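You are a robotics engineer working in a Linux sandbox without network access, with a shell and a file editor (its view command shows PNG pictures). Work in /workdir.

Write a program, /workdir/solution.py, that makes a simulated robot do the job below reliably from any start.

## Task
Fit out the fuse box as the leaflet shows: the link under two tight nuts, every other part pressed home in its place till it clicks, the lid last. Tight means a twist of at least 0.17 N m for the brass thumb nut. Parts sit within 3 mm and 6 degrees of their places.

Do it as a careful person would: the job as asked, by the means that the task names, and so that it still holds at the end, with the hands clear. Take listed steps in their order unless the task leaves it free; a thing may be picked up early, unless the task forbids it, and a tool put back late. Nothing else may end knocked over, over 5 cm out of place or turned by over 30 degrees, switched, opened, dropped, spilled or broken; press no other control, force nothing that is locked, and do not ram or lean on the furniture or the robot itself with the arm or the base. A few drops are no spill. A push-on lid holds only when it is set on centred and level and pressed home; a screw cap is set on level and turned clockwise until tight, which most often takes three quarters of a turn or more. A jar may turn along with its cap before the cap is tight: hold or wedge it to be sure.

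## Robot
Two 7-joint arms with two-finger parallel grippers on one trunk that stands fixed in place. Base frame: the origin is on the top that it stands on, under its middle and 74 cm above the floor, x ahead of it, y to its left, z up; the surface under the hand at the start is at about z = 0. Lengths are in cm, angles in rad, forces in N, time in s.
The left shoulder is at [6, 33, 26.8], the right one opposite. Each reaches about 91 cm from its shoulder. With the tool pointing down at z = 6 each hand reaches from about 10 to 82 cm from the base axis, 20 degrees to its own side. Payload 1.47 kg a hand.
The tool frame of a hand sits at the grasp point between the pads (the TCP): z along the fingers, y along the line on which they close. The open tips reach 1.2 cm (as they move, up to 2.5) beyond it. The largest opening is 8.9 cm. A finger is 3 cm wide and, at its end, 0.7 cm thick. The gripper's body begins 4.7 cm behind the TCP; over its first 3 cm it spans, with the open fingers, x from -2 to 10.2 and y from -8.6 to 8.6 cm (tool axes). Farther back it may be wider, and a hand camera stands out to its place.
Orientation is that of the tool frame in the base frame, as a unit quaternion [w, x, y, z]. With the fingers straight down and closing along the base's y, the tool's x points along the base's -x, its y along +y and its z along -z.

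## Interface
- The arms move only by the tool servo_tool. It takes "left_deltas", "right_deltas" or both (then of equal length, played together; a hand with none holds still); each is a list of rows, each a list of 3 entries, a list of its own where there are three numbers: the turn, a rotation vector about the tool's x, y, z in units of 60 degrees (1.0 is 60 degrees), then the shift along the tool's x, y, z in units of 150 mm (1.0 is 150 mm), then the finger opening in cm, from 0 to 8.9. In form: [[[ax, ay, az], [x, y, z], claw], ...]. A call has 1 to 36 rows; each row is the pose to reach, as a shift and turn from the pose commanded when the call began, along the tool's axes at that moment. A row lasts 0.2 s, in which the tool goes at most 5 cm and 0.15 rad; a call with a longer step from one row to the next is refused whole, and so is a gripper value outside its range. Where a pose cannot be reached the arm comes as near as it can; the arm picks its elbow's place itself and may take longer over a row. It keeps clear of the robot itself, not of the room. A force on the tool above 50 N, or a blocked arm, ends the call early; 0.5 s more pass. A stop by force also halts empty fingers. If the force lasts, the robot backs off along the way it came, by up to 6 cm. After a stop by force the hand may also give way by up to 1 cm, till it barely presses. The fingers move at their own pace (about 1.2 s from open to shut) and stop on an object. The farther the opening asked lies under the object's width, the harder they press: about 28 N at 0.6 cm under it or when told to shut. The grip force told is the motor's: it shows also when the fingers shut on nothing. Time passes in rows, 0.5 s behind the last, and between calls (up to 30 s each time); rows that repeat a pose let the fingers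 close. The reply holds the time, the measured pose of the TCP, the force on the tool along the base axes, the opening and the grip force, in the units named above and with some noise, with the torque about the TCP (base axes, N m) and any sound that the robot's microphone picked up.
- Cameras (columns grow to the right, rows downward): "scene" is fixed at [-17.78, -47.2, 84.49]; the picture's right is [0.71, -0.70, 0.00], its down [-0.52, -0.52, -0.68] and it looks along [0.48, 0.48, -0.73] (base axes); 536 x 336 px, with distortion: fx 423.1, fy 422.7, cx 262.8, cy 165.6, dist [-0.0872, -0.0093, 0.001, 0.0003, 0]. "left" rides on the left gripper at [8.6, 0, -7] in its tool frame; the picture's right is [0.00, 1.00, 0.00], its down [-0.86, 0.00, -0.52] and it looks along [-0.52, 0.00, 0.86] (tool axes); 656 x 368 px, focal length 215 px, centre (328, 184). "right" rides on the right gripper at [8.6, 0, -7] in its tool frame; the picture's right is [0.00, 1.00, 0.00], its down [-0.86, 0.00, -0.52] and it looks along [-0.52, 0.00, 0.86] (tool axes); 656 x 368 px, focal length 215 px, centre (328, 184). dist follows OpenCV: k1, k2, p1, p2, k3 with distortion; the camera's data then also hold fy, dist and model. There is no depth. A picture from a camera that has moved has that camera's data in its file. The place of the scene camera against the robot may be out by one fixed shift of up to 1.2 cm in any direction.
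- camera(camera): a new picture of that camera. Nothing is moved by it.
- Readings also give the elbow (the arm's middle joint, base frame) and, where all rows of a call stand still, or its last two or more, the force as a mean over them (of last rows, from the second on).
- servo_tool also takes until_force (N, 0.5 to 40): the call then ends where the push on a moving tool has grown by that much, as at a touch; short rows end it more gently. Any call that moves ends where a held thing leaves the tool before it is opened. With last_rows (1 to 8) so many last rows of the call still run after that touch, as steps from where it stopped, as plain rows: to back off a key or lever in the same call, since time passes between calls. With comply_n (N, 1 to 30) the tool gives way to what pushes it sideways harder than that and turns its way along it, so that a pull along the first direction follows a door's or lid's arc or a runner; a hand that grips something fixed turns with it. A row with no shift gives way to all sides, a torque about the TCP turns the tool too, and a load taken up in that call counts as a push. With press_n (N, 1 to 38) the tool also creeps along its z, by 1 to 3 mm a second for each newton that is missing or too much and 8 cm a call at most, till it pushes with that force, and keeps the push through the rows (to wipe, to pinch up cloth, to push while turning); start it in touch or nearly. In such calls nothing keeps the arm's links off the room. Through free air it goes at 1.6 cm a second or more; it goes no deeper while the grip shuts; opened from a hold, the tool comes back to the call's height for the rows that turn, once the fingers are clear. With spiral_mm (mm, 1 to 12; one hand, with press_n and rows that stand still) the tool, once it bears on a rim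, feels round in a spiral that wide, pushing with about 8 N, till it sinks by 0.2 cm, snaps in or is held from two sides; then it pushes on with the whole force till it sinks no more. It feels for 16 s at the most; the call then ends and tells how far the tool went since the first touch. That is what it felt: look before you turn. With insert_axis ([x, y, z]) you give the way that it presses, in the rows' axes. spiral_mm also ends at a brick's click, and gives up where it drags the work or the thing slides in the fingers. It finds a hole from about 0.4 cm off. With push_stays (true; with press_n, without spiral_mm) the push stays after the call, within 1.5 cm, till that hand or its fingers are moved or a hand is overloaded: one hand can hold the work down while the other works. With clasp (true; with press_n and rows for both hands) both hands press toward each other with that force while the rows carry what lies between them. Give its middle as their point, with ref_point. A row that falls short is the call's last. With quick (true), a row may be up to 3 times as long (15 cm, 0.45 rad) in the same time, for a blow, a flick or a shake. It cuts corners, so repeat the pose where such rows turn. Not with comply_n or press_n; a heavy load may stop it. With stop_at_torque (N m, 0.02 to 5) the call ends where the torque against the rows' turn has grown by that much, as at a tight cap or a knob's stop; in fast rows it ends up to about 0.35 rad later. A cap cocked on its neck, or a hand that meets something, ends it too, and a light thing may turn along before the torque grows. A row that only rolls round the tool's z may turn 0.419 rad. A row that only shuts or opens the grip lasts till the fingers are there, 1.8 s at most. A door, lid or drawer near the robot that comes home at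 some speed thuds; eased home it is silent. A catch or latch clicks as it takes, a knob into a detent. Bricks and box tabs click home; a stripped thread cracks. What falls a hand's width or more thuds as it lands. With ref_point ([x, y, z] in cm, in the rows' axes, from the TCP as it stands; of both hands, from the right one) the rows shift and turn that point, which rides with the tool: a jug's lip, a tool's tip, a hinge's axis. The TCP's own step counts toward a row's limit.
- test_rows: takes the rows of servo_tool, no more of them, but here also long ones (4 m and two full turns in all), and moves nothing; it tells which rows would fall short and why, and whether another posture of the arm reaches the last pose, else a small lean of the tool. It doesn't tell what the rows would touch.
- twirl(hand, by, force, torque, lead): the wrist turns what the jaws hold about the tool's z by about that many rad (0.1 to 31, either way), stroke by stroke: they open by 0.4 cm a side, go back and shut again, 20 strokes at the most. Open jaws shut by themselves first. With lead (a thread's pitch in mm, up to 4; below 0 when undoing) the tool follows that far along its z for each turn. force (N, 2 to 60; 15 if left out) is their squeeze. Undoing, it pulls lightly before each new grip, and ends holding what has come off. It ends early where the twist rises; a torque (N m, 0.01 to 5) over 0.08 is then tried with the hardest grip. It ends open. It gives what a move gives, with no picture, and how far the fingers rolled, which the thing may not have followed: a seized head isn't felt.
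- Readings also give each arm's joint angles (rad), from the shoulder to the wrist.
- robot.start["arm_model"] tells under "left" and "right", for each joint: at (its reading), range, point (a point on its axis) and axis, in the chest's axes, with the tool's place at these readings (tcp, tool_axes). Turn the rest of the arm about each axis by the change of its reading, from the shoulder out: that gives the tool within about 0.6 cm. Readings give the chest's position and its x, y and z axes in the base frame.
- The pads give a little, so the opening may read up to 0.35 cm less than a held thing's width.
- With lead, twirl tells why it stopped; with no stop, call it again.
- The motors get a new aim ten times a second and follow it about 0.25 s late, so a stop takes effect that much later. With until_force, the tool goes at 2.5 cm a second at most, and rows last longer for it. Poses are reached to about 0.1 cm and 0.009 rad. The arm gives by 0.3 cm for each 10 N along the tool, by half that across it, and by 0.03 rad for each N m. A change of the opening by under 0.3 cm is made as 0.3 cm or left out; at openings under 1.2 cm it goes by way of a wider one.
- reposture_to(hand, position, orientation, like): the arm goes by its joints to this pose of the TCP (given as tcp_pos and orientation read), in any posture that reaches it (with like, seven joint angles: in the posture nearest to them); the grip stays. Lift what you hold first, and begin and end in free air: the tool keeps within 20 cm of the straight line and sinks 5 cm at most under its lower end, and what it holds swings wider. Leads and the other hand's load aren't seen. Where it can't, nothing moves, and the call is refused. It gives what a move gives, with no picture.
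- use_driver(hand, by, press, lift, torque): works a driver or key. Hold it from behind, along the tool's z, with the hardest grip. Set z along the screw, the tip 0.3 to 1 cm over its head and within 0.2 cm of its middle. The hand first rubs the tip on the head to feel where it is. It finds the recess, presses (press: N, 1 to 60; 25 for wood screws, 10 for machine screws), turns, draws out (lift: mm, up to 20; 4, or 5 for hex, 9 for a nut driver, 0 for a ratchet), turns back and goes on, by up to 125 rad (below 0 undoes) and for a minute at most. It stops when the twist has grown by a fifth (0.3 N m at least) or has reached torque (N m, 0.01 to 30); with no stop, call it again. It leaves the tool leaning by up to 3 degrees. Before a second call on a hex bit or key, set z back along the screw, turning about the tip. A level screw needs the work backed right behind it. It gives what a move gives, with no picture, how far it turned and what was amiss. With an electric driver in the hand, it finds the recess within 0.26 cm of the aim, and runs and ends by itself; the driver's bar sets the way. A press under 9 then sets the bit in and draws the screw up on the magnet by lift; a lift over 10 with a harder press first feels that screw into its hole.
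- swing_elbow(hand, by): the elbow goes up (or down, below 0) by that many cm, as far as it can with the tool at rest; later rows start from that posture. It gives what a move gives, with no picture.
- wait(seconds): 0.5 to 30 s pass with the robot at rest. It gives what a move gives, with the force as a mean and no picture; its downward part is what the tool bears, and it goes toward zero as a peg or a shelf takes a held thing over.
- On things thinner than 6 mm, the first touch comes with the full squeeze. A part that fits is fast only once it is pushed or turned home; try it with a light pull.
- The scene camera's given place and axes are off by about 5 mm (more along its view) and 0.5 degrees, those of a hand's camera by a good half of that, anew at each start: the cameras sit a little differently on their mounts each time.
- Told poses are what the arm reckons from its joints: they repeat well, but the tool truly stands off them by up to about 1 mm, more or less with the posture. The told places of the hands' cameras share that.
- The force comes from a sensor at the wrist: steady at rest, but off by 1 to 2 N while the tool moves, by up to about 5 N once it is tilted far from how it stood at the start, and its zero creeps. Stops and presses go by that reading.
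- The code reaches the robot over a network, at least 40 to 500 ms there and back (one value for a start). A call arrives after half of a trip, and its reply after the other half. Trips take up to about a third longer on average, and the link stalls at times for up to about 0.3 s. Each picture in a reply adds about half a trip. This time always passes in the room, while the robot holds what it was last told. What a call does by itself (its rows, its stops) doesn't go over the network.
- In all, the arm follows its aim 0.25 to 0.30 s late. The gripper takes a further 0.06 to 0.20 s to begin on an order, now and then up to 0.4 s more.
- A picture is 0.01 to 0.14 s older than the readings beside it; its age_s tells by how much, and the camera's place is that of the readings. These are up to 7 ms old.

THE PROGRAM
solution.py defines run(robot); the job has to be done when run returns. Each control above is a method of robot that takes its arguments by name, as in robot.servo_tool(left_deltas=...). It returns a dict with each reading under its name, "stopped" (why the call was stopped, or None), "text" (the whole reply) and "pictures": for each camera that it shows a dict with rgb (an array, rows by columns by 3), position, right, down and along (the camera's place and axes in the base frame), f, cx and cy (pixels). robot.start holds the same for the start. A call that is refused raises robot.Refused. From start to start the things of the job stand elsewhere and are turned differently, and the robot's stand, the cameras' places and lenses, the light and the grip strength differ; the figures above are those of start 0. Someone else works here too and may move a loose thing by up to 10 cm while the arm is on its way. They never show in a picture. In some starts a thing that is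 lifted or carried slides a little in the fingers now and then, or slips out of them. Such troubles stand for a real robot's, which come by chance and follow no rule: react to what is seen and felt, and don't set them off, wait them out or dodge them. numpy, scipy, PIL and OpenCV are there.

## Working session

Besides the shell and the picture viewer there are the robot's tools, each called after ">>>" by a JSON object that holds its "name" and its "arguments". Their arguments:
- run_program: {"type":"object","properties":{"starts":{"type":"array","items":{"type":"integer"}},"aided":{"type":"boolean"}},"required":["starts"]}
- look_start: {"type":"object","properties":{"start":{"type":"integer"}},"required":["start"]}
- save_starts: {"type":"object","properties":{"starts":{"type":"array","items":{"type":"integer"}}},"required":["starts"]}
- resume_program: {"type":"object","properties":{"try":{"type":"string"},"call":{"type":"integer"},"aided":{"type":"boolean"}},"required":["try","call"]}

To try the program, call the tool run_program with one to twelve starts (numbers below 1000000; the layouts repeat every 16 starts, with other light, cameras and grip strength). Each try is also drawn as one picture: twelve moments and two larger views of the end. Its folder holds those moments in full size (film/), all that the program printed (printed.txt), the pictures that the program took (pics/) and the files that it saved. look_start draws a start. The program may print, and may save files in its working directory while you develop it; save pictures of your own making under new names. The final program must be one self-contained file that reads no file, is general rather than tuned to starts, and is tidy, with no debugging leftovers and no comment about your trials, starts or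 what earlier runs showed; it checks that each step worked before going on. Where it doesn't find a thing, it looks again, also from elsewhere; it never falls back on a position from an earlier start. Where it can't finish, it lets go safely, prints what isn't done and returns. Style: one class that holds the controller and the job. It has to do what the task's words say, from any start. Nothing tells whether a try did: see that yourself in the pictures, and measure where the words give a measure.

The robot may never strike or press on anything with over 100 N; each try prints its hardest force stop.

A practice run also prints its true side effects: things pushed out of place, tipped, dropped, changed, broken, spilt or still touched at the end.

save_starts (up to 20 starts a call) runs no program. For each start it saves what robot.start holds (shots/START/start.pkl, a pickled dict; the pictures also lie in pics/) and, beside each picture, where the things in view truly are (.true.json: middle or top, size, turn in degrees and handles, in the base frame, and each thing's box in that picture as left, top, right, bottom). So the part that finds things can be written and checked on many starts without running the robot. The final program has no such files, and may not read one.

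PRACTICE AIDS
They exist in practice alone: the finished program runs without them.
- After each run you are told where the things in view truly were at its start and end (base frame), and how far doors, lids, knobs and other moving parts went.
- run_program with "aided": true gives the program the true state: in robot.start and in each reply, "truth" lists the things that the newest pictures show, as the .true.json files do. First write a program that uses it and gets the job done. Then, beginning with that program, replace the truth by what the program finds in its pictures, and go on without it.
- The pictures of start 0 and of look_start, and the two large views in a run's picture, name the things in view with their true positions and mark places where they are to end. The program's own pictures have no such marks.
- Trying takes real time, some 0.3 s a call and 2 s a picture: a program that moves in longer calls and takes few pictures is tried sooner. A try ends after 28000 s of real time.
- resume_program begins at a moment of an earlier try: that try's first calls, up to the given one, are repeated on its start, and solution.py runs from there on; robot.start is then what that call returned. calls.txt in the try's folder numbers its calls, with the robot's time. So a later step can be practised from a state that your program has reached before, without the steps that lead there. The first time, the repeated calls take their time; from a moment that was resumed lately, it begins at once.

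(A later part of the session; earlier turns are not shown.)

```bash
cd /workdir && ls && wc -l src/* && grep -n "LEANS\|PITCHES" src/*
```

```text
__pycache__
cl
dev
lg
mk
mkfinal
pics
py
runs
sb
shots
solution.py
src
start0
v
   375 src/a_geom.py
   127 src/b_models.py
   170 src/c_views.py
   433 src/d_fit.py
   158 src/d_grasp.py
   319 src/e_motion.py
   221 src/f_look.py
   578 src/g_work.py
  2381 total
src/d_grasp.py:10:PITCHES = (0, 12, -12, 24, -24, 30, -30, 36, -36, 45, 54)
src/d_grasp.py:11:LEANS = ((0, 0), (22, 0), (-22, 0), (35, 0), (-35, 0), (50, 0), (0, 42), (0, -42), (0, 54), (0, -54))
src/d_grasp.py:102:        pitches, far = (PITCHES[:5], 0.5) if jaw is Z else (PITCHES, 2.0)
src/g_work.py:154:        tries = [*itertools.product(LEANS, (0.6, 0)), *itertools.product(LEANS, (-0.6,))]
```

```bash
cd /workdir && cat src/g_work.py
```

```text
    # ---- picking up

    def failures_at(self, thing):
        return [failed for failed in self.failed_grasps if np.linalg.norm(failed[1][:3, 3] - thing.middle) < 4]

    def plan_grasp(self, thing, step=None, hands=HANDS, near=None, without=()):
        """The best grasp of a thing for a step (without one: only to move it), or None.

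        A grasp near to a given tool pose is preferred, and those that have failed are shunned.
        """
        pins_hidden = thing.kind == "flasher" and thing.pose[2, 2] < -0.8
        if pins_hidden and any(rack.distance(thing.middle) < 0 for rack in self.racks):
            thing.pose, pins_hidden = axes(thing.pose[:3, 2], self.racks[1].pose[:3, 0], thing.pose[:3, 3]), False
        solids, best = self.obstacles(thing, *without), None
        failed = self.failures_at(thing)
        bulks = {hand: self.parked_bulk(OTHER[hand]) for hand in hands}
        setting = {hand: self.best_seat(hand, step, top_grip(thing.shape))[0] if step else np.inf for hand in HANDS}
        for grasp in grasps(thing, solids + KEEP_OUT):
            if best is not None and grasp.cost + 0.3 > best.cost:
                break
            for hand in () if pins_hidden and grasp.use == "set" else hands:
                onward = {"set": setting[hand], "pass": setting[OTHER[hand]], "move": 0.0}[grasp.use]
                cost = grasp.cost + min(onward, MOVING) + abs(thing.middle[1] - 33 * SIDE[hand]) / 60
                for other, tool in failed:
                    alike = (np.abs(np.diag(tool[:3, :3].T @ grasp.tool[:3, :3])) > 0.97).all()
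                    cost += 2 * alike + (other == hand) * (0.5 + 2 * within(grasp.tool, tool, 1.5, 10))
                cost += 0.7 * (near is not None and not within(grasp.tool, near, 3.0, 25.0))
                for back in (0, 7):
                    if cost < (best.cost if best else np.inf):
                        angles = self.posture(hand, grasp.tool @ shift(z=-back))
                        things, own = (-1, -1) if angles is None else self.arm_room(
                            hand, angles, body_spheres(grasp.opening), solids, bulks[hand])
                        cost += np.inf if things < 0.2 or own < 0.3 else 1.5 * max(0.0, 2.5 - own) + strain(angles)
                if cost < (best.cost if best else np.inf):
                    use = grasp.use if onward < MOVING else "move"
                    best = SimpleNamespace(**{**vars(grasp), "cost": cost, "hand": hand, "use": use})
        return best

    def best_grasp(self, things, step=None):
        """The cheapest grasp of any of the things, with that thing; None if there is none."""
        plans = [(self.plan_grasp(thing, step), thing) for thing in things]
        return min((plan for plan in plans if plan[0]), key=lambda plan: plan[0].cost, default=None)

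    def on_box(self, thing):
        x, y, z = place(inverse(self.box), thing.middle)
        return abs(x) < 8 and abs(y) < 11 and z > 3.3

    def fetch(self, step):
        """Pick up a thing for a step, or else make room for that; what has fallen onto the box goes first."""
        things = ([thing for thing in self.loose if self.on_box(thing)][:1]
                  or [thing for thing in self.loose if thing.kind == step.kind])
        step = step if things[0].kind == step.kind else None
        grasp, thing = self.best_grasp(things, step) or (None, things[0])
        if grasp and grasp.cost < AWKWARD and len(self.failures_at(thing)) < 3:
            return self.pick(grasp, thing, step)
        if not thing.reviewed:
            return self.inspect(thing)
        near = [other for other in self.loose if other is not thing and len(self.failures_at(other)) < 3
                and clearance(thing.middle[None], moved([other.shape.hull], other.pose))[0] < 4.5]
        neighbour = near and self.plan_grasp(thing, without=near) and self.best_grasp(near)
        if neighbour:
            return self.pick(*neighbour)
        drag = self.plan_drag(thing)
        if drag:
            return self.drag(thing, *drag)
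        if grasp:
            return self.pick(grasp, thing, step)
        self.loose.remove(thing)
        self.last_seen = thing.middle
        raise Setback(f"the {thing.kind} lies where it can't be got at")

    def pick(self, grasp, thing, step=None):
        """Take a thing after a close look."""
        hand = grasp.hand
        self.park(OTHER[hand])
        self.failed_grasps.append((hand, grasp.tool))
        self.grip(hand, WIDE if thing.kind == "lid" else grasp.opening)
        view = self.close_view(hand, thing, 27 if thing.kind == "lid" else 16,
                               heading(grasp.tool) + np.array([90, -90, 135, -135, 180, 55, -55]))
        views = [view] if view else []
        for _ in range(3):
            hover = grasp.tool @ shift(z=-7)
            self.travel(hand, hover)
            views = views[-2:] + [self.picture(hand)]
            self.failed_grasps.pop()
            thing = self.review(thing, views)
            grasp = self.plan_grasp(thing, step, [hand], grasp.tool)
            if grasp is None:
                raise Setback(f"the {hand} hand can't grip the {thing.kind}")
            self.failed_grasps.append((hand, grasp.tool))
            if within(grasp.tool @ shift(z=-7), hover, 3.0, 25.0):
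                break
        self.note("grasp", thing.kind, hand, grasp.use, grasp.cost, grasp.opening, grasp.tool[:3, 3], grasp.tool[:3, 2])
        self.claw[hand] = grasp.opening
        self.travel(hand, grasp.tool @ shift(z=-7))
        self.move(hand, grasp.tool @ shift(z=-3.2), 2.0, until_force=12)
        self.move(hand, grasp.tool, 0.5, until_force=7)
        planned = top_grip(thing.shape) if thing.kind == "nut" and grasp.use == "set" else grasp.grip
        self.loose.remove(thing)
        self.last_seen = thing.middle
        self.mistakes += [thing] * int(thing.merit < CLEAR)
        self.take(hand, thing, planned, grasp.width, grasp.use)
        self.follow(hand, line(grasp.tool, shift(z=2) @ grasp.tool, 0.7) + line(shift(z=2) @ grasp.tool, hover, 3.0))
        self.failed_grasps.pop()

    def take(self, hand, thing, grip, width, use):
        """Close the fingers on a thing; the pads centre and square it."""
        self.grip(hand, max(0.0, width - 1.2))
        self.note("closed", self.opening(hand), self.force(hand), self.readings[hand + "_gripper_force"])
        if abs(self.opening(hand) - width) > 0.35:
            raise Setback(f"the {thing.kind} isn't between the pads of the {hand} hand")
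        miss = place(inverse(self.tool(hand)), thing.middle) - place(inverse(grip), thing.shape.middle)
        self.held[hand] = Held(thing.kind, shift(*miss * (1, 0, 1)) @ inverse(grip), self.opening(hand), use)

    def let_go(self, hand, slack, back):
        """Open the fingers a little and draw back along them."""
        self.held[hand] = None
        self.grip(hand, min(WIDE, self.opening(hand) + slack))
        self.glide(hand, self.tool(hand) @ shift(z=-back), 1.5)

    def drag_ways(self, thing, solids):
        """The shifts that would bring a thing more into the open, the best first."""
        cloud = place(thing.pose, thing.shape.faces[:, :3])
        cloud = cloud[cloud[:, 2] > min(cloud[:, 2].min() + 0.7, thing.middle[2])]
        bars = [solid for solid in solids + ROBOT_SOLIDS if solid.corners[:, 2].max() > cloud[:, 2].min()]
        towers = [solid for solid in solids + KEEP_OUT if solid.corners[:, 2].max() > 12]

        def room(way):
            goal = (thing.middle + way)[None]
            return min(4.0, clearance(goal, bars)[0], clearance(goal + 3.1 * Z, towers)[0] / 3)

        least, ways = min(0.0, clearance(cloud, bars).min()) - 0.15, []
        for angle in range(0, 360, 15):
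            for way in np.outer(np.arange(0.5, 7.1, 0.5), turn(Z, angle)[:3, 0]):
                if clearance(cloud + way, bars).min() < least:
                    break
                if np.linalg.norm(way) > 1.2 and room(way) > room(0 * way) + 0.3:
                    ways.append(way)
        return sorted(ways, key=lambda way: 0.1 * np.linalg.norm(way) - room(way))

    def plan_drag(self, thing):
        """A hand, its pose on a thing's top and the shift that draws the thing into the open; or None.

        The fingers go toward the highest and hindmost edge, where they stay in touch if the thing tips off a ledge.
        """
        solids = self.obstacles(thing)
        ways = self.drag_ways(thing, solids)[:40:2]
        if not ways:
            return None
        body = place(thing.pose, thing.shape.solids[0].corners)
        edge = np.average(body, axis=0, weights=np.exp(body @ (8 * Z - 2 * unit(ways[0]))))
        hands = sorted(HANDS, key=lambda hand: hand != nearest_hand(thing.middle))
        bulks = {hand: self.parked_bulk(OTHER[hand]) for hand in hands}
        tries = [*itertools.product(LEANS, (0.6, 0)), *itertools.product(LEANS, (-0.6,))]
        for ((pitch, roll), share), hand, yaw in itertools.product(tries, hands, range(0, 360, 30)):
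            top = np.r_[(share * edge + (1 - share) * body.mean(0))[:2], body[:, 2].max()]
            tool, bulk = upright(top, yaw, pitch) @ turn(X, roll), bulks[hand]
            tool = tool @ shift(-np.sign(pitch) * PAD, -np.sign(roll) * 0.7, -tip_reach(0.0))
            if all(self.reach(hand, tool @ shift(z=-back), least, bulk) is not None
                   for back, least in ((1.2, 0.0), (7, 1.5))):
                for way in ways:
                    path = (shift(*offset) @ tool for offset in np.linspace(0 * way, way, 5))
                    if (all(hand_room(frame, (0.0,), solids) > 0.05 for frame in path)
                            and self.reach(hand, shift(*way + Z) @ tool, 0.0, bulk) is not None):
                        return hand, tool, way
        return None

    def drag(self, thing, hand, tool, way):
        """Draw a thing that can't be gripped into the open, with the shut fingers resting on it."""
        self.note("drag", thing.kind, thing.middle, hand, way, tool[:3, 2])
        self.failed_grasps, self.last_seen = [], thing.middle
        self.park(OTHER[hand])
        self.grip(hand, 0.0)
        self.travel(hand, tool @ shift(z=-7))
        self.loose.remove(thing)
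        self.move(hand, tool @ shift(z=-1.2), 2.0, until_force=8)
        push = max(0.0, self.force(hand)[2]) + 5
        over = shift(z=0.3) @ tool
        self.follow(hand, line(self.commanded(hand), over, 0.2) + line(over, shift(z=-0.8) @ tool, 0.1), until_force=3)
        self.press(hand, push, 5, comply_n=9)
        self.glide(hand, shift(*way) @ self.tool(hand), 0.12, press_n=push, comply_n=12, until_force=22,
                   insert_axis=(-tool[2, :3]).tolist())
        self.aim[hand] = None
        self.note("dragged", self.tool(hand)[:3, 3] - tool[:3, 3], self.force(hand), self.readings["stopped"])
        self.last_seen = self.tool(hand)[:3, 3]
        self.glide(hand, shift(z=2) @ self.tool(hand) @ shift(z=-4))

    def free_spots(self, model):
        """Spots on the table for laying a part down, the best first."""
        spots = level_grid(shift(32, self.box[1, 3], 0.4), 18, 40, 2.0).reshape(-1, 3)
        room = clearance(spots, self.obstacles() + ROBOT_SOLIDS) - np.linalg.norm(model.size[:2]) / 2
        x, y = spots[:, 0], np.abs(spots[:, 1])
        costs = (np.hypot(x - 24, np.maximum(0, y - 12)) + 12 * np.maximum(0, 5.5 - room)
                 + 5 * np.maximum(0, 27 - np.hypot(x - 6, y - 33)))
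        return spots[np.argsort(costs)[:40]] * (1, 1, 0)

    def laying_poses(self, hand):
        """Tool poses that bring what a hand holds onto a free spot, turned so that it's easier to take."""
        held, bulk = self.held[hand], self.parked_bulk(OTHER[hand])
        fingers = hand_spheres(round(min(WIDE, held.width + 1.2), 1))
        spots = self.free_spots(held.shape)
        for _, pitch in laying_pitches(held.kind, inverse(held.pose))[:6]:
            tool = upright((0, 0, 0), 0, pitch)
            spheres = carried(tool, fingers)
            lowest = min(place(tool @ held.pose, held.shape.faces[:, :3])[:, 2].min() + 0.15,
                         (spheres[:, 2] - spheres[:, 3]).min() - 0.08)
            tool = shift(*-place(tool, held.middle)[:2], -lowest) @ tool
            for spot, yaw in itertools.product(spots, range(0, 360, 45)):
                laid = shift(*spot) @ turn(Z, yaw) @ tool
                postures = (self.reach(hand, frame, margin, bulk) for frame, margin in (
                    (shift(z=1.2) @ laid, 0.1), (shift(z=7) @ laid, 1.0), (shift(z=2) @ laid @ shift(z=-6), 0.5)))
                if all(angles is not None and strain(angles) < 0.3 for angles in postures):
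                    yield laid

    def put_aside(self, hand):
        """Lay what a hand holds on a free spot of the table."""
        held = self.held[hand]
        self.park(OTHER[hand])
        for tool in itertools.islice(self.laying_poses(hand), 0, 30, 5):
            with contextlib.suppress(NoWay):
                self.travel(hand, shift(z=7) @ tool)
                self.move(hand, shift(z=1.2) @ tool, 2.0)
                break
        else:
            raise Setback(f"there is no free spot for the {held.kind}")
        self.glide(hand, tool, 0.25, until_force=4)
        frame = self.tool(hand) @ held.pose
        rest = levelled(held.shape, frame)
        self.note("aside", held.kind, frame[:3, 3], tool[:3, 2], gap(frame, rest))
        self.loose.append(Thing(held.kind, rest))
        self.let_go(hand, 1.2, 6)

    # ---- passing a part to the other hand

    def meeting(self, giver):
        """Where the hands can meet: the part's pose, and the taking hand's grip on it."""
        taker, held = OTHER[giver], self.held[giver]
        grip = inverse(held.pose)
        turns = taking_spins(held.shape, grip, self.opening(giver) + 0.1) or (0, 180)
        inward = axes(grip[:3, 2] + Z, Z - grip[:3, 2])
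        spots = [(x, y, z) for z in (10, 13, 17) for x in (21, 25) for y in (0, 6, -6)]
        bulks = {hand: self.parked_bulk(OTHER[hand]) for hand in HANDS}
        for spot, tilt, lean, spin in itertools.product(spots, (30, 45), (0, 15, -15), turns):
            frame = shift(*spot) @ turn(Y, tilt) @ turn(X, lean) @ axes(-Z, Y * SIDE[giver]) @ inverse(inward)
            take = top_grip(held.shape, spin)
            postures = (self.reach(hand, frame @ tool @ shift(z=-back), 2.0, bulks[hand])
                        for hand, tool in ((giver, grip), (taker, take)) for back in (0, 9))
            if all(angles is not None and strain(angles) < 0.2 for angles in postures):
                return frame, take
        raise Setback(f"the hands can't meet to pass the {held.kind}")

    def hand_over(self, giver):
        taker, held = OTHER[giver], self.held[giver]
        self.park(taker)
        frame, grip = self.meeting(giver)
        self.travel(giver, frame @ inverse(held.pose))
        self.grip(taker, hold_width(held.shape) + 1.3)
        self.travel(taker, frame @ grip @ shift(z=-9))
< truncated lines 259-262 >
        self.move(taker, frame @ grip @ shift(z=-2.5), 2.0)
        self.move(taker, frame @ grip, 0.5, until_force=6)
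        self.take(taker, Thing(held.kind, frame), grip, hold_width(held.shape), "set")
        self.let_go(giver, 1.2, 6)

    # ---- setting parts in

    def best_seat(self, hand, step, grip):
        """The cost for a hand of setting in a part with that grip, and the seat turned the better way round."""
        options, bulk = [(np.inf, None)], self.parked_bulk(OTHER[hand])
        for spin in (0, 180):
            seat = self.box @ step.seat @ turn(Z, spin)
            postures = [self.reach(hand, shift(z=up) @ seat @ grip, -9, bulk) for up in (0, 5)]
            if all(angles is not None for angles in postures):
                options.append((strain(postures[0]) + abs(postures[0][6]) / 10, seat))
        return min(options, key=first)

    def hover_over(self, hand, step, height):
        """Bring the held part over its place; gives its seat, turned as it will go in."""
        held = self.held[hand]
        seat = self.best_seat(hand, step, inverse(held.pose))[1]
        if seat is None:
            raise Setback(f"the {hand} hand can't reach the place of the {held.kind}")
        self.park(OTHER[hand])
        self.travel(hand, shift(z=height) @ seat @ inverse(held.pose))
        view = self.side_view(hand) if held.kind != "nut" else None
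        if view:
            self.measure_held(hand, view)
        return seat

    def height(self, hand, seat):
        """How far the held part stands over its seat."""
        return (self.tool(hand) @ self.held[hand].pose)[2, 3] - seat[2, 3]

    def lower(self, hand, seat, height, force, step=0.2):
        self.glide(hand, shift(z=height) @ seat @ inverse(self.held[hand].pose), step, until_force=force)
        self.note("lower", force, self.height(hand, seat), self.force(hand), self.readings.get("heard"), str(self.readings["stopped"])[:17])
        return self.height(hand, seat)

    def press(self, hand, force, rows=8, **options):
        """Push straight down with a force; the hand gives way to the sides, so that pins don't jam."""
        self.aim[hand] = None
        self.stand(hand, rows, press_n=force, insert_axis=(-self.tool(hand)[2, :3]).tolist(),
                   **(options or {"comply_n": 1.5}))
        self.note("press", force, options, self.tool(hand)[:3, 3], self.force(hand), self.readings.get("heard"))

    def ease_off(self, hand):
        self.press(hand, 1, 6, comply_n=1)

    def feel_for_hole(self, hand, seat, height, force):
        """Start anew from over the seat and feel round for the opening; gives the height that the part gets to."""
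        self.ease_off(hand)
        self.move(hand, shift(z=0.6) @ self.tool(hand))
        self.lower(hand, seat, height + 0.6, 6)
        self.lower(hand, seat, height - 0.4, 3)
        self.press(hand, force, 2, spiral_mm=5)
        self.note("spiral", self.height(hand, seat), self.readings["stopped"])
        return self.height(hand, seat)

    def plug_in(self, hand, step):
        """Find the socket with the part's pins, and push the part home till it clicks."""
        seat = self.hover_over(hand, step, 5.0 if step.kind == "lid" else 3.0)
        self.clicked = False
        self.lower(hand, seat, 1.8, 6, 0.7)
        self.lower(hand, seat, 0.6, 5)
        height = self.height(hand, seat)
        if height < 1.6:
            self.press(hand, 14, 6)
            height = self.height(hand, seat)
        self.note("gate", height)
        if height > 1.6 or height > 0.78 and self.feel_for_hole(hand, seat, 1.1, 12) > 0.8:
            self.ease_off(hand)
            self.last_seen = seat[:3, 3]
            raise Setback(f"the {step.kind} doesn't go into its place")
        if not self.clicked:
            self.press(hand, 28)
        self.ease_off(hand)
        self.note("pressed", self.height(hand, seat), self.clicked)
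        self.let_go(hand, 0.7, 4)
        if not self.clicked:
            self.push_home(hand, step, seat)

    def push_home(self, hand, step, seat):
        """Push on the top of a part that stands in its socket, with the fingers shut."""
        top = axes(-Z, self.tool(hand)[:3, 0], seat[:3, 3] + tip_reach(0.0) * Z)
        self.last_seen = seat[:3, 3]
        self.grip(hand, 0.0)
        self.move(hand, shift(z=1.5) @ top)
        self.glide(hand, top, 0.2, until_force=5)
        self.press(hand, 36, 12)
        self.note("pushed", self.tool(hand)[2, 3] - top[2, 3], self.clicked)
        self.glide(hand, shift(z=5) @ self.tool(hand))
        if not self.clicked:
            raise Setback(f"the {step.kind} didn't click home")

    def is_caught(self, hand):
        """Whether a stud stops the held part both ways when it's pushed gently to the sides."""
        start = self.tool(hand)
        for side in (1, -1):
            free = self.glide(hand, start @ shift(0.7 * side), 0.12, until_force=3.5)
            self.note("wiggle", free, (inverse(start) @ self.tool(hand))[:3, 3], self.force(hand))
            self.glide(hand, start, 0.3)
            if free:
                return False
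        return True

    def slip_on(self, hand, step, rest):
        """Lower a part over the studs till it rests at that height over its seat; gives the seat."""
        seat = self.hover_over(hand, step, 3.3)
        self.lower(hand, seat, 2.1, 5, 0.7)
        height = self.lower(hand, seat, rest - 0.6, 4)
        if height > rest + 0.25:
            self.feel_for_hole(hand, seat, height, 6)
            self.ease_off(hand)
        if self.height(hand, seat) > rest + 0.6 or not self.is_caught(hand):
            self.held[hand].setbacks += 1
            raise Setback(f"the {step.kind} doesn't slip onto its stud")
        return seat

    def lay_link(self, hand, step):
        self.slip_on(hand, step, 0.0)
        self.let_go(hand, 0.8, 5)

    def screw_on(self, hand, step):
        """Slip a nut onto its stud and spin it down for as long as it stands over the link's body."""
        seat = self.slip_on(hand, step, 0.55)
        self.held[hand], self.threaded[step] = None, hand
        self.grip(hand, NUT + 0.8)
        self.move(hand, shift(*seat[:2, 3], seat[2, 3] + 2.5) @ axes(-Z, self.tool(hand)[:3, 0]), 0.5)
        self.aim[hand] = None
        self.call("twirl", hand=hand, by=14.5, force=15)
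        self.note("twirl", self.tool(hand)[:3, 3], self.opening(hand), self.readings["text"][-60:].replace("\n", " "))
        self.grip(hand, NUT + 0.9)
        self.move(hand, shift(z=2.5) @ self.tool(hand))

    def turning_cost(self, hand, tool):
        """How awkward it is for a hand to swing to and fro about an upright tool pose."""
        bulk = self.parked_bulk(OTHER[hand])
        postures = [self.reach(hand, tool @ turn(Z, angle), -9, bulk) for angle in (SWING, -SWING)]
        return sum(9.0 if angles is None else abs(angles[6]) for angles in postures)

    def tighten(self, hand, step):
        """Turn a nut home in short strokes, with the pads set off so that they miss the link's body."""
        top = (self.box @ step.seat)[:3, 3]
        away = unit(top - place(self.box, (*np.mean(STUDS, axis=0), top[2])))
        frames = [axes(-Z, sign * away, away + tip_reach(NUT) * Z) for sign in (1, -1)]
        start = min(frames, key=lambda frame: self.turning_cost(hand, shift(*top) @ frame))

        def at(angle, height=-1.0):
            return shift(*top) @ turn(Z, angle) @ shift(z=height) @ start

        def twist():
            """The torque on the hand about the stud."""
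            lever = (self.tool(hand)[:3, 3] - top) / 100
            return self.readings[hand + "_moment"][2] + np.cross(lever, self.force(hand))[2]

        def centre():
            """Shut pads stand evenly about the stud, which tells where it truly is."""
            tool = self.tool(hand)
            top[:] += 0.4 * tool[:3, 1] * (tool[:3, 1] @ (tool[:3, 3] - top))

        def lost(what):
            del self.threaded[step]
            self.last_seen = top
            return Setback(what)

        def stroke(swing, torque=None):
            """Grip anew and turn from that angle to its opposite; tells whether the twist rose to that torque."""
            now = np.degrees(rotation_vector(self.commanded(hand) @ inverse(start))[2])
            path = [self.commanded(hand)] + [at(angle) for angle in np.linspace(now, swing, 10)[1:]] + [at(swing)]
            if not self.follow(hand, path, [NUT + 0.8] * 10 + [NUT - 1.2]):
                raise Setback("the fingers have met something beside the nut")
            if abs(self.opening(hand) - NUT) > 0.4:
                raise lost("the nut isn't on its stud")
            centre()
            options = {"stop_at_torque": max(0.05, torque - (twist() - zero))} if torque else {}
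            free = self.follow(hand, [at(angle) for angle in np.linspace(swing, -swing, 12)[1:]], **options)
            self.note("stroke", swing, torque, options, free, twist() - zero, self.force(hand), top - (self.box @ step.seat)[:3, 3])
            if free:
                centre()
            return not free

        def holds():
            """Pull the nut tight as far as the pads carry; tells whether it then stands up to more than is asked."""
            stroke(SWING / 2)
            return stroke(SWING / 2, TIGHT)

        self.park(OTHER[hand])
        self.claw[hand] = NUT + 0.9
        self.travel(hand, at(0, 4.0))
        self.move(hand, at(0, 1.8))
        if not self.glide(hand, at(0), 0.4, until_force=6):
            raise lost("the fingers don't get down beside the nut")
        self.stand(hand, 4)
        zero = twist()
        if not any(stroke(SWING, 0.17) and holds() for _ in range(48)):
            raise Setback("the nut doesn't get tight")
        print(f"The nut has stopped a stroke at a twist of {TIGHT} N m.")
        stroke(SWING / 2)
        self.grip(hand, NUT + 0.8)
        self.move(hand, at(0, 1.2))
        self.grip(hand, 0.0)
        self.glide(hand, at(0, -0.5), 0.15, until_force=4)
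        proud = self.tool(hand)[2, 3] - tip_reach(0.0) - top[2]
        self.note("top", proud)
        self.move(hand, at(0, 5.0))
        if proud > 0.2:
            raise Setback("the nut has jammed above the link")

    # ---- the steps in their order

    def take_stock(self, step):
        """Tells whether a nut that was thought loose stands on its stud, so that only turning it is left."""
        seat = self.box @ step.seat
        for thing in self.loose:
            if thing.kind == step.kind == "nut" and thing.pose[2, 2] < -0.9 and np.linalg.norm(
                    (thing.pose[:3, 3] - seat[:3, 3]) / (0.35, 0.35, 0.9)) < 1:
                self.loose.remove(thing)
                self.threaded[step] = min(HANDS, key=lambda hand: self.best_seat(hand, step, top_grip(thing.shape))[0])
                return True
        return False

    def advance(self, step):
        """Make the next move toward a step; tells whether the step is done."""
        hand = next((hand for hand in HANDS if self.held[hand]), None)
        if step in self.threaded:
            self.tighten(self.threaded[step], step)
            return True
        if hand is None:
            if self.last_seen is not None or not any(thing.kind == step.kind for thing in self.loose):
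                self.search(step.kind, self.setbacks)
            if not self.take_stock(step):
                self.fetch(step)
        elif self.held[hand].use == "move" or self.held[hand].kind != step.kind or self.held[hand].setbacks > 1:
            self.put_aside(hand)
        elif self.held[hand].use == "pass":
            self.hand_over(hand)
        elif step.kind == "nut":
            self.screw_on(hand, step)
        else:
            (self.lay_link if step.kind == "link" else self.plug_in)(hand, step)
            return True
        return False

    def recover(self):
        """After a setback, draw the empty hands back from things and lift what is held."""
        for hand in sorted(HANDS, key=lambda hand: self.held[hand] is not None):
            self.aim[hand] = None
            tool = self.tool(hand)
            low = room_left(carried(tool, self.load_spheres(hand)), self.obstacles() + [TABLE]) < 3
            if self.held[hand]:
                self.held[hand].setbacks += 1
                if low:
                    self.glide(hand, shift(z=4) @ tool, 1.0)
            elif low or gap(tool, self.tool(OTHER[hand]))[0] < 8:
                self.grip(hand, min(WIDE, self.opening(hand) + 0.8 * (self.opening(hand) > self.claw[hand] + 0.2)))
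                self.glide(hand, tool @ shift(z=-6), 1.5)

    def try_to(self, action, *arguments):
        """The result of an action; None after a setback, from which the hands have then drawn back."""
        try:
            return action(*arguments)
        except Exception as setback:
            print(f"Setback: {setback}.")
            self.note("SETBACK", setback if isinstance(setback, Setback) else __import__("traceback").format_exc())
            self.setbacks += 1
            with contextlib.suppress(Setback):
                self.recover()
        return None

    def fit(self, step):
        """Do one step of the leaflet, unless setbacks keep coming."""
        self.setbacks = 0
        for _ in range(36):
            if self.try_to(self.advance, step):
                self.seated.append(Thing(step.kind, self.box @ step.seat))
                self.todo.remove(step)
                self.last_seen = None
                self.save()
                return
            if self.setbacks > 9:
                return

    def set_down(self, hand):
        """Lower what a hand holds till it touches something, and let go."""
        self.glide(hand, shift(z=-self.tool(hand)[2, 3]) @ self.tool(hand), 0.5, until_force=4)
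        self.let_go(hand, 1.2, 6)

    def finish(self):
        """Lay down what is still held, take the hands back to where they began and tell what isn't done."""
        for hand in HANDS * 3:
            if self.held[hand]:
                self.try_to(self.put_aside, hand)
        for hand in HANDS:
            if self.held[hand]:
                self.try_to(self.set_down, hand)
        for hand in HANDS * 2:
            self.try_to(self.park, hand)
        for hand in HANDS:
            self.try_to(self.travel, hand, self.home[hand])
        print("Not done: " + ", ".join(step.kind for step in self.todo) + "." if self.todo else "All is fitted.")

    def run(self):
        if any(self.try_to(self.survey) for _ in range(3)):
            self.save()
            self.work()
        self.finish()

    def work(self):
        """Go through the leaflet; a step that fails gets a second turn at the end of its group."""
        for group in LEAFLET_STEPS:
            for step in group * 2:
                if step in self.todo:
                    self.fit(step)
            if any(step in self.todo for step in group):
                return
```

```bash
cd /workdir && cat src/d_grasp.py && cat dev/cover.py && cat dev/p11.py && grep -n "def upright" -A10 src/a_geom.py
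```

```text
# -------------------------------------------------------------------------------- grasping

PAD = 1.5
NUT = 2.24
SWING = 32.0
TIGHT = 0.22
MOVING = 6.0
AWKWARD = 18.0
# Degrees by which a hand may pitch to pinch a part, and by which it may pitch and roll to drag one.
PITCHES = (0, 12, -12, 24, -24, 30, -30, 36, -36, 45, 54)
LEANS = ((0, 0), (22, 0), (-22, 0), (35, 0), (-35, 0), (50, 0), (0, 42), (0, -42), (0, 54), (0, -54))


def hold_width(model):
    return np.ptp(model.solids[0].corners @ model.grip)


def top_grip(model, spin=0.0, pitch=0.0):
    """The tool's pose in a part's frame when it holds the part by its top to set it in."""
    along = np.cross(model.grip, Z)
    corner = -np.sign(pitch) * np.array([min(PAD, np.ptp(model.solids[0].corners @ along) / 2), PAD])
    return (turn(Z, spin) @ axes(Z, along) @ shift(corner[0], 0, model.depth) @ turn(Y, pitch)
            @ shift(-corner[1], 0, -tip_reach(hold_width(model))))


def spins(model):
    """The turns about its own axis with which a part may be held, the best first."""
    return sorted(range(0, 360, 15 if model.round else 180), key=lambda spin: abs((spin + 90) % 180 - 90))


def hand_room(tool, openings, solids):
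    """The room that a hand leaves to the table and the solids."""
    spheres = carried(tool, np.vstack([hand_spheres(round(opening, 1)) for opening in openings]))
    return min(room_left(spheres, solids), (spheres[:, 2] - spheres[:, 3]).min())


def taking_spins(model, giver, width):
    """The top grips with which a second hand may take a part that the first holds so (in the part's frame)."""
    if giver[2, 0] < 0.5:
        return []
    solids = moved(hand_solids(width + 1.2), giver)
    result = []
    for spin in spins(model):
        taker = top_grip(model, spin)
        if 0.15 < abs(taker[:3, 1] @ giver[:3, 1]) < 0.98:
            continue
        spheres = carried(taker, hand_spheres(round(hold_width(model) + 1.2, 1)))
        fingertips = spheres[:, 3] == 0
        if (room_left(spheres[fingertips], moved(finger_solids(width), giver)) > 0.1
                and room_left(spheres[~fingertips], solids) > 0.5 and taker[:3, 0] @ giver[:3, 2] > -0.5):
            result.append(spin)
    return result


def askew(kind, up):
    """Degrees between the way up of a part (in its own frame) and the nearest in which it's easy to take."""
    model = SHAPES[kind]
    if kind in STANDING:
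        cosine = -up[2]
    elif model.round:
        cosine = np.hypot(up[0], up[1])
    else:
        cosine = max(abs(up @ turn(Z, roll)[:3, 1]) for roll in model.rolls)
    return np.degrees(np.arccos(np.clip(cosine, -1, 1)))


def laying_pitches(kind, grip):
    """The pitches with which a hand may lay down a part that it holds so, each after a cost; the best first."""
    pitches = range(-30, 61, 6)
    ups = [(upright((0, 0, 0), 0, pitch) @ inverse(grip))[2, :3] for pitch in pitches]
    return sorted((askew(kind, up) / 10 + abs(pitch) / 100, pitch) for up, pitch in zip(ups, pitches))


def closing_axes(thing):
    """Lines (in the part's frame) along which the jaws may close on it, each with a cost."""
    up = thing.pose[2, :3]
    if thing.kind == "link":
        lines = [(X, 1.0), (Y, 0.0 if up[2] < -0.5 else 9.0), (Z, 9.0)]
    elif not thing.shape.round:
        lines = [(X, 0.0), (Y, 0.0), (Z, 2.0)]
    elif abs(up[2]) < 0.7:
        lines = [(unit(np.cross(up, Z)), 0.0), (Z, 2.0)]
    else:
        lines = [(turn(Z, angle)[:3, 0], 0.0) for angle in range(0, 180, 15)]
    return [(jaw, cost) for jaw, cost in lines if abs(jaw @ up) < 0.6]


def side_grips(thing):
    """Tool poses in the part's frame that pinch its body, each with the width held and a cost."""
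    model, up = thing.shape, thing.pose[2, :3]
    for jaw, cost in closing_axes(thing):
        body, second = (solid.corners for solid in model.solids[:2])
        body = second if np.ptp(second @ jaw) > np.ptp(body @ jaw) + 0.3 else body
        low, high = body.min(0), body.max(0)
        size = np.array([0.8, 0.8, high[2] - low[2]]) if model.round else np.maximum(high - low, 0.7)
        cloud = (low + high) / 2 + size * np.array(list(itertools.product(np.linspace(-0.45, 0.45, 8), repeat=3)))
        ends = (body if abs(jaw @ model.grip) > 0.9 and thing.kind == "link" else model.corners) @ jaw
        width, area = np.ptp(ends), size.prod() / np.abs(jaw @ np.diag(size)).max()
        centre = (low + high) / 2
        centre = centre + jaw * ((ends.max() + ends.min()) / 2 - centre @ jaw)
        down = unit(jaw * (jaw @ up) - up)
        pitches, far = (PITCHES[:5], 0.5) if jaw is Z else (PITCHES, 2.0)
        for sign, pitch, offset in itertools.product((1, -1), pitches, np.arange(-far, far + 0.1, 0.25)):
            base = axes(down, np.cross(sign * jaw, down), centre) @ turn(Y, pitch) @ shift(offset, 0, 0)
            local = place(inverse(base), cloud)
            depths = local[np.abs(local[:, 0]) < PAD, 2]
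            if len(depths):
                yield base, depths, area / len(cloud), width, cost + abs(pitch) / 20 + 3 * (abs(pitch) > 40)


def grasps(thing, solids):
    """All the ways to take a thing, cheapest first."""
    model, result = thing.shape, []
    span = np.linalg.norm(model.size) / 2
    close = [solid for solid in solids if clearance(thing.middle[None], [solid])[0] < span + 9]

    def consider(grip, width, cost, use, slacks):
        tool = thing.pose @ grip
        for slack in slacks:
            if width + slack <= WIDE and hand_room(tool, (width, width + slack), close) > 0.09:
                spare = hand_room(tool @ shift(z=-0.4), (width, width + slack), close)
                cost += 6 * max(0.0, 0.45 - spare) + 1.5 * max(0.0, 1.2 - slack)
                result.append(SimpleNamespace(tool=tool, grip=grip, width=width, opening=width + slack,
                                              use=use, cost=cost))
                return True
        return False

    if thing.pose[2, 2] < -0.8:
        pitches = (0, 12, -12, 24, -24) if thing.kind in ("link", "lid") else (0,)
        for spin, pitch in itertools.product(spins(model), pitches):
            cost = abs(pitch) / 10 + (thing.kind == "flasher") * abs(np.sin(np.radians(spin)))
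            consider(top_grip(model, spin, pitch), hold_width(model), cost, "set",
                     (2.4 if thing.kind == "lid" else 1.2, 0.6))
    if thing.kind != "lid":
        for base, depths, piece, width, cost in side_grips(thing):
            tips = place(thing.pose @ base, [(x, y * (width / 2 + 1.3), 0) for x in (-PAD, PAD) for y in (-1, 1)])
            depth = min(depths.max() + 0.5, (tips[:, 2].min() - 0.12) / -(thing.pose @ base)[2, 2])
            for _ in range(6):
                area, grip = piece * (depths < depth).sum(), base @ shift(z=depth - tip_reach(width))
                if area < 0.42 or abs(base[2, 1]) > 0.9 and depth < 0.2:
                    break
                room = hand_room(thing.pose @ grip, (width,), close)
                if room > 0.09:
                    use = "pass" if thing.kind not in STANDING and taking_spins(model, grip, width) else "move"
                    share = (depths < depth).sum() / 512
                    onward = MOVING + laying_pitches(thing.kind, grip)[0][0] if use == "move" else 0.0
                    consider(grip, width, cost + 2 * (1 - share) + 6 * max(0.0, 0.8 - area) + onward, use, (1.2, 0.6))
                    break
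                depth -= max(0.06, 0.12 - room)
    return sorted(result, key=lambda grasp: grasp.cost)


def nearest_hand(spot):
    """The hand on a spot's side, unless the spot is too near to that arm's base."""
    hand = "left" if spot[1] > 0 else "right"
    return hand if np.hypot(spot[0] - 6, abs(spot[1]) - 33) > 17 else OTHER[hand]


# ./py dev/cover.py ZONE FIRST COUNT : things that lie against something; is there a grasp or a drag?
from rv import *
from multiprocessing import Pool
np.set_printoptions(precision=1,suppress=True,linewidth=200)
RUNS=['038_start80','038_start81','038_start82','038_start84','038_start89','038_start91','032_start65','032_start74','032_start75']
KINDS=['flasher','nut','red fuse','flasher','black relay','puller','nut','red fuse','link']
def setup(zone,seed):
    rng=np.random.default_rng(seed)
    j=state(RUNS[seed%len(RUNS)],int(rng.choice([100,350,600,900]))); j.note=lambda *a:0; j.bias={h:np.eye(4) for h in HANDS}
    j.failed_grasps=[]; j.held=dict.fromkeys(HANDS); kind=KINDS[rng.integers(len(KINDS))]
    j.loose=[t for t in j.loose if t.kind!=kind]; m=SHAPES[kind]
    step=[s for g in LEAFLET_STEPS for s in g if s.kind==kind][0]
    target={'base':ROBOT_SOLIDS[3:],'trunk':ROBOT_SOLIDS[:1],'box':j.fixtures[:1],'leaflet':j.fixtures[-1:],'wall':j.fixtures[-2:-1],'rack':[s for r in j.racks for s in moved([r.shape.hull],r.pose)]}[zone]
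    want=rng.choice([0.3,0.3,1.5,3.0]); R=rests(m); allsolids=j.obstacles()+ROBOT_SOLIDS
    while True:
        p=np.array([rng.uniform(0,78),rng.uniform(-60,60),0.5])
        if not 0<clearance(p[None],target)[0]<want+3: continue
        F=levelled(m,shift(*p)@turn(Z,rng.uniform(0,360))@R[rng.integers(len(R)-(0 if kind in STANDING else 9))]@shift(*-m.middle))
        if kind not in STANDING and F[2,2]<-0.7: continue
        if kind.endswith(('fuse','puller')) and abs(F[2,0])>.7 and rng.random()<.8: continue
        pts=place(F,m.faces[:,:3])
        if clearance(pts,allsolids).min()>0.02 and clearance(pts,target).min()<want: break
    t=Thing(kind,F); j.loose.append(t); return j,t,step,clearance(pts,target).min()
def trial(a):
    j,t,step,d=setup(*a); t0=time.time()
    g=j.plan_grasp(t,step); dr=None if g and g.cost<AWKWARD else j.plan_drag(t)
    near=[o for o in j.loose if o is not t and clearance(t.middle[None],moved([o.shape.hull],o.pose))[0]<4.5]
    how='grasp' if g and g.cost<AWKWARD else 'neigh' if near and j.plan_grasp(t,without=near) and j.best_grasp(near) else 'drag' if dr else 'awk' if g else 'NONE'
    return how,f"{a[1]} {how} {t.kind} {t.middle} gap {d:.1f} z{t.pose[:3,2]} box{j.box[:2,3].round(0)} "+(f"{g.hand} {g.use} {g.cost:.0f} {g.tool[:3,2]}" if g else '')+f" {time.time()-t0:.0f}s"
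if __name__=='__main__':
    zone=sys.argv[1]; a,n=int(sys.argv[2]),int(sys.argv[3])
    with Pool(3) as p: res=p.map(trial,[(zone,s) for s in range(a,a+n)],1)
    for how,l in res:
        if how=='NONE' or len(sys.argv)>4: print(l)
    print(zone,dict(collections.Counter(h for h,_ in res)))
from rv import *
import collections
np.set_printoptions(precision=2,suppress=True,linewidth=200)
j=state('038_start81',350); j.note=lambda *a:0; j.bias={h:np.eye(4) for h in HANDS}
j.failed_grasps=[]; j.held=dict.fromkeys(HANDS); j.loose=[t for t in j.loose if t.kind!='flasher']
step=[s for g in LEAFLET_STEPS for s in g if s.kind=='flasher'][0]
m=SHAPES['flasher']
for yaw in (-139,41,-49,131):
    F=levelled(m,shift(12.9,25.5,0)@turn(Z,yaw)@turn(Y,90)@shift(*-m.middle))
    t=Thing('flasher',F); j.loose.append(t); t0=time.time()
    g=j.plan_grasp(t,step); d=j.plan_drag(t)
    print(yaw,t.middle, 'grasp', g and (g.hand,g.use,round(g.cost,1),g.tool[:3,2].round(2)), 'drag', d and (d[0],d[1][:3,2].round(2),d[2].round(1)), len(j.drag_ways(t,j.obstacles(t))), f'{time.time()-t0:.0f}s')
    solids=j.obstacles(t); gs=grasps(t,solids+KEEP_OUT); why=collections.Counter()
    for g in gs:
        for h in HANDS:
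            r=[]
            for back in(0,7):
                a=j.posture(h,g.tool@shift(z=-back))
                if a is None: r.append('ik'); continue
                th,own=j.arm_room(h,a,body_spheres(g.opening),solids,j.parked_bulk(OTHER[h]))
                r.append('things' if th<.2 else 'own' if own<.3 else 'ok')
            why[(h,*r,tuple(g.tool[:3,2].round(1)))]+=1
    print(len(gs)); 
    if yaw==-139:
        for k,v in sorted(why.items()): print('   ',k[:3],np.array(k[3]),v)
    j.loose.remove(t)
for t in j.loose: print(t.kind,t.middle,end='; ')
98:def upright(position, yaw=0.0, pitch=0.0):
99-    """A tool pose with the fingers down; pitch swings them forward, away from the camera."""
100-    return shift(*position) @ turn(Z, yaw) @ turn(Y, -pitch) @ DOWN
101-
102-
103-def heading(tool):
104-    """The yaw with which upright gives a pose like this one."""
105-    return np.degrees(np.arctan2(-tool[0, 1], tool[1, 1]))
106-
107-
108-def looking_at(target, distance, yaw, slant):
```

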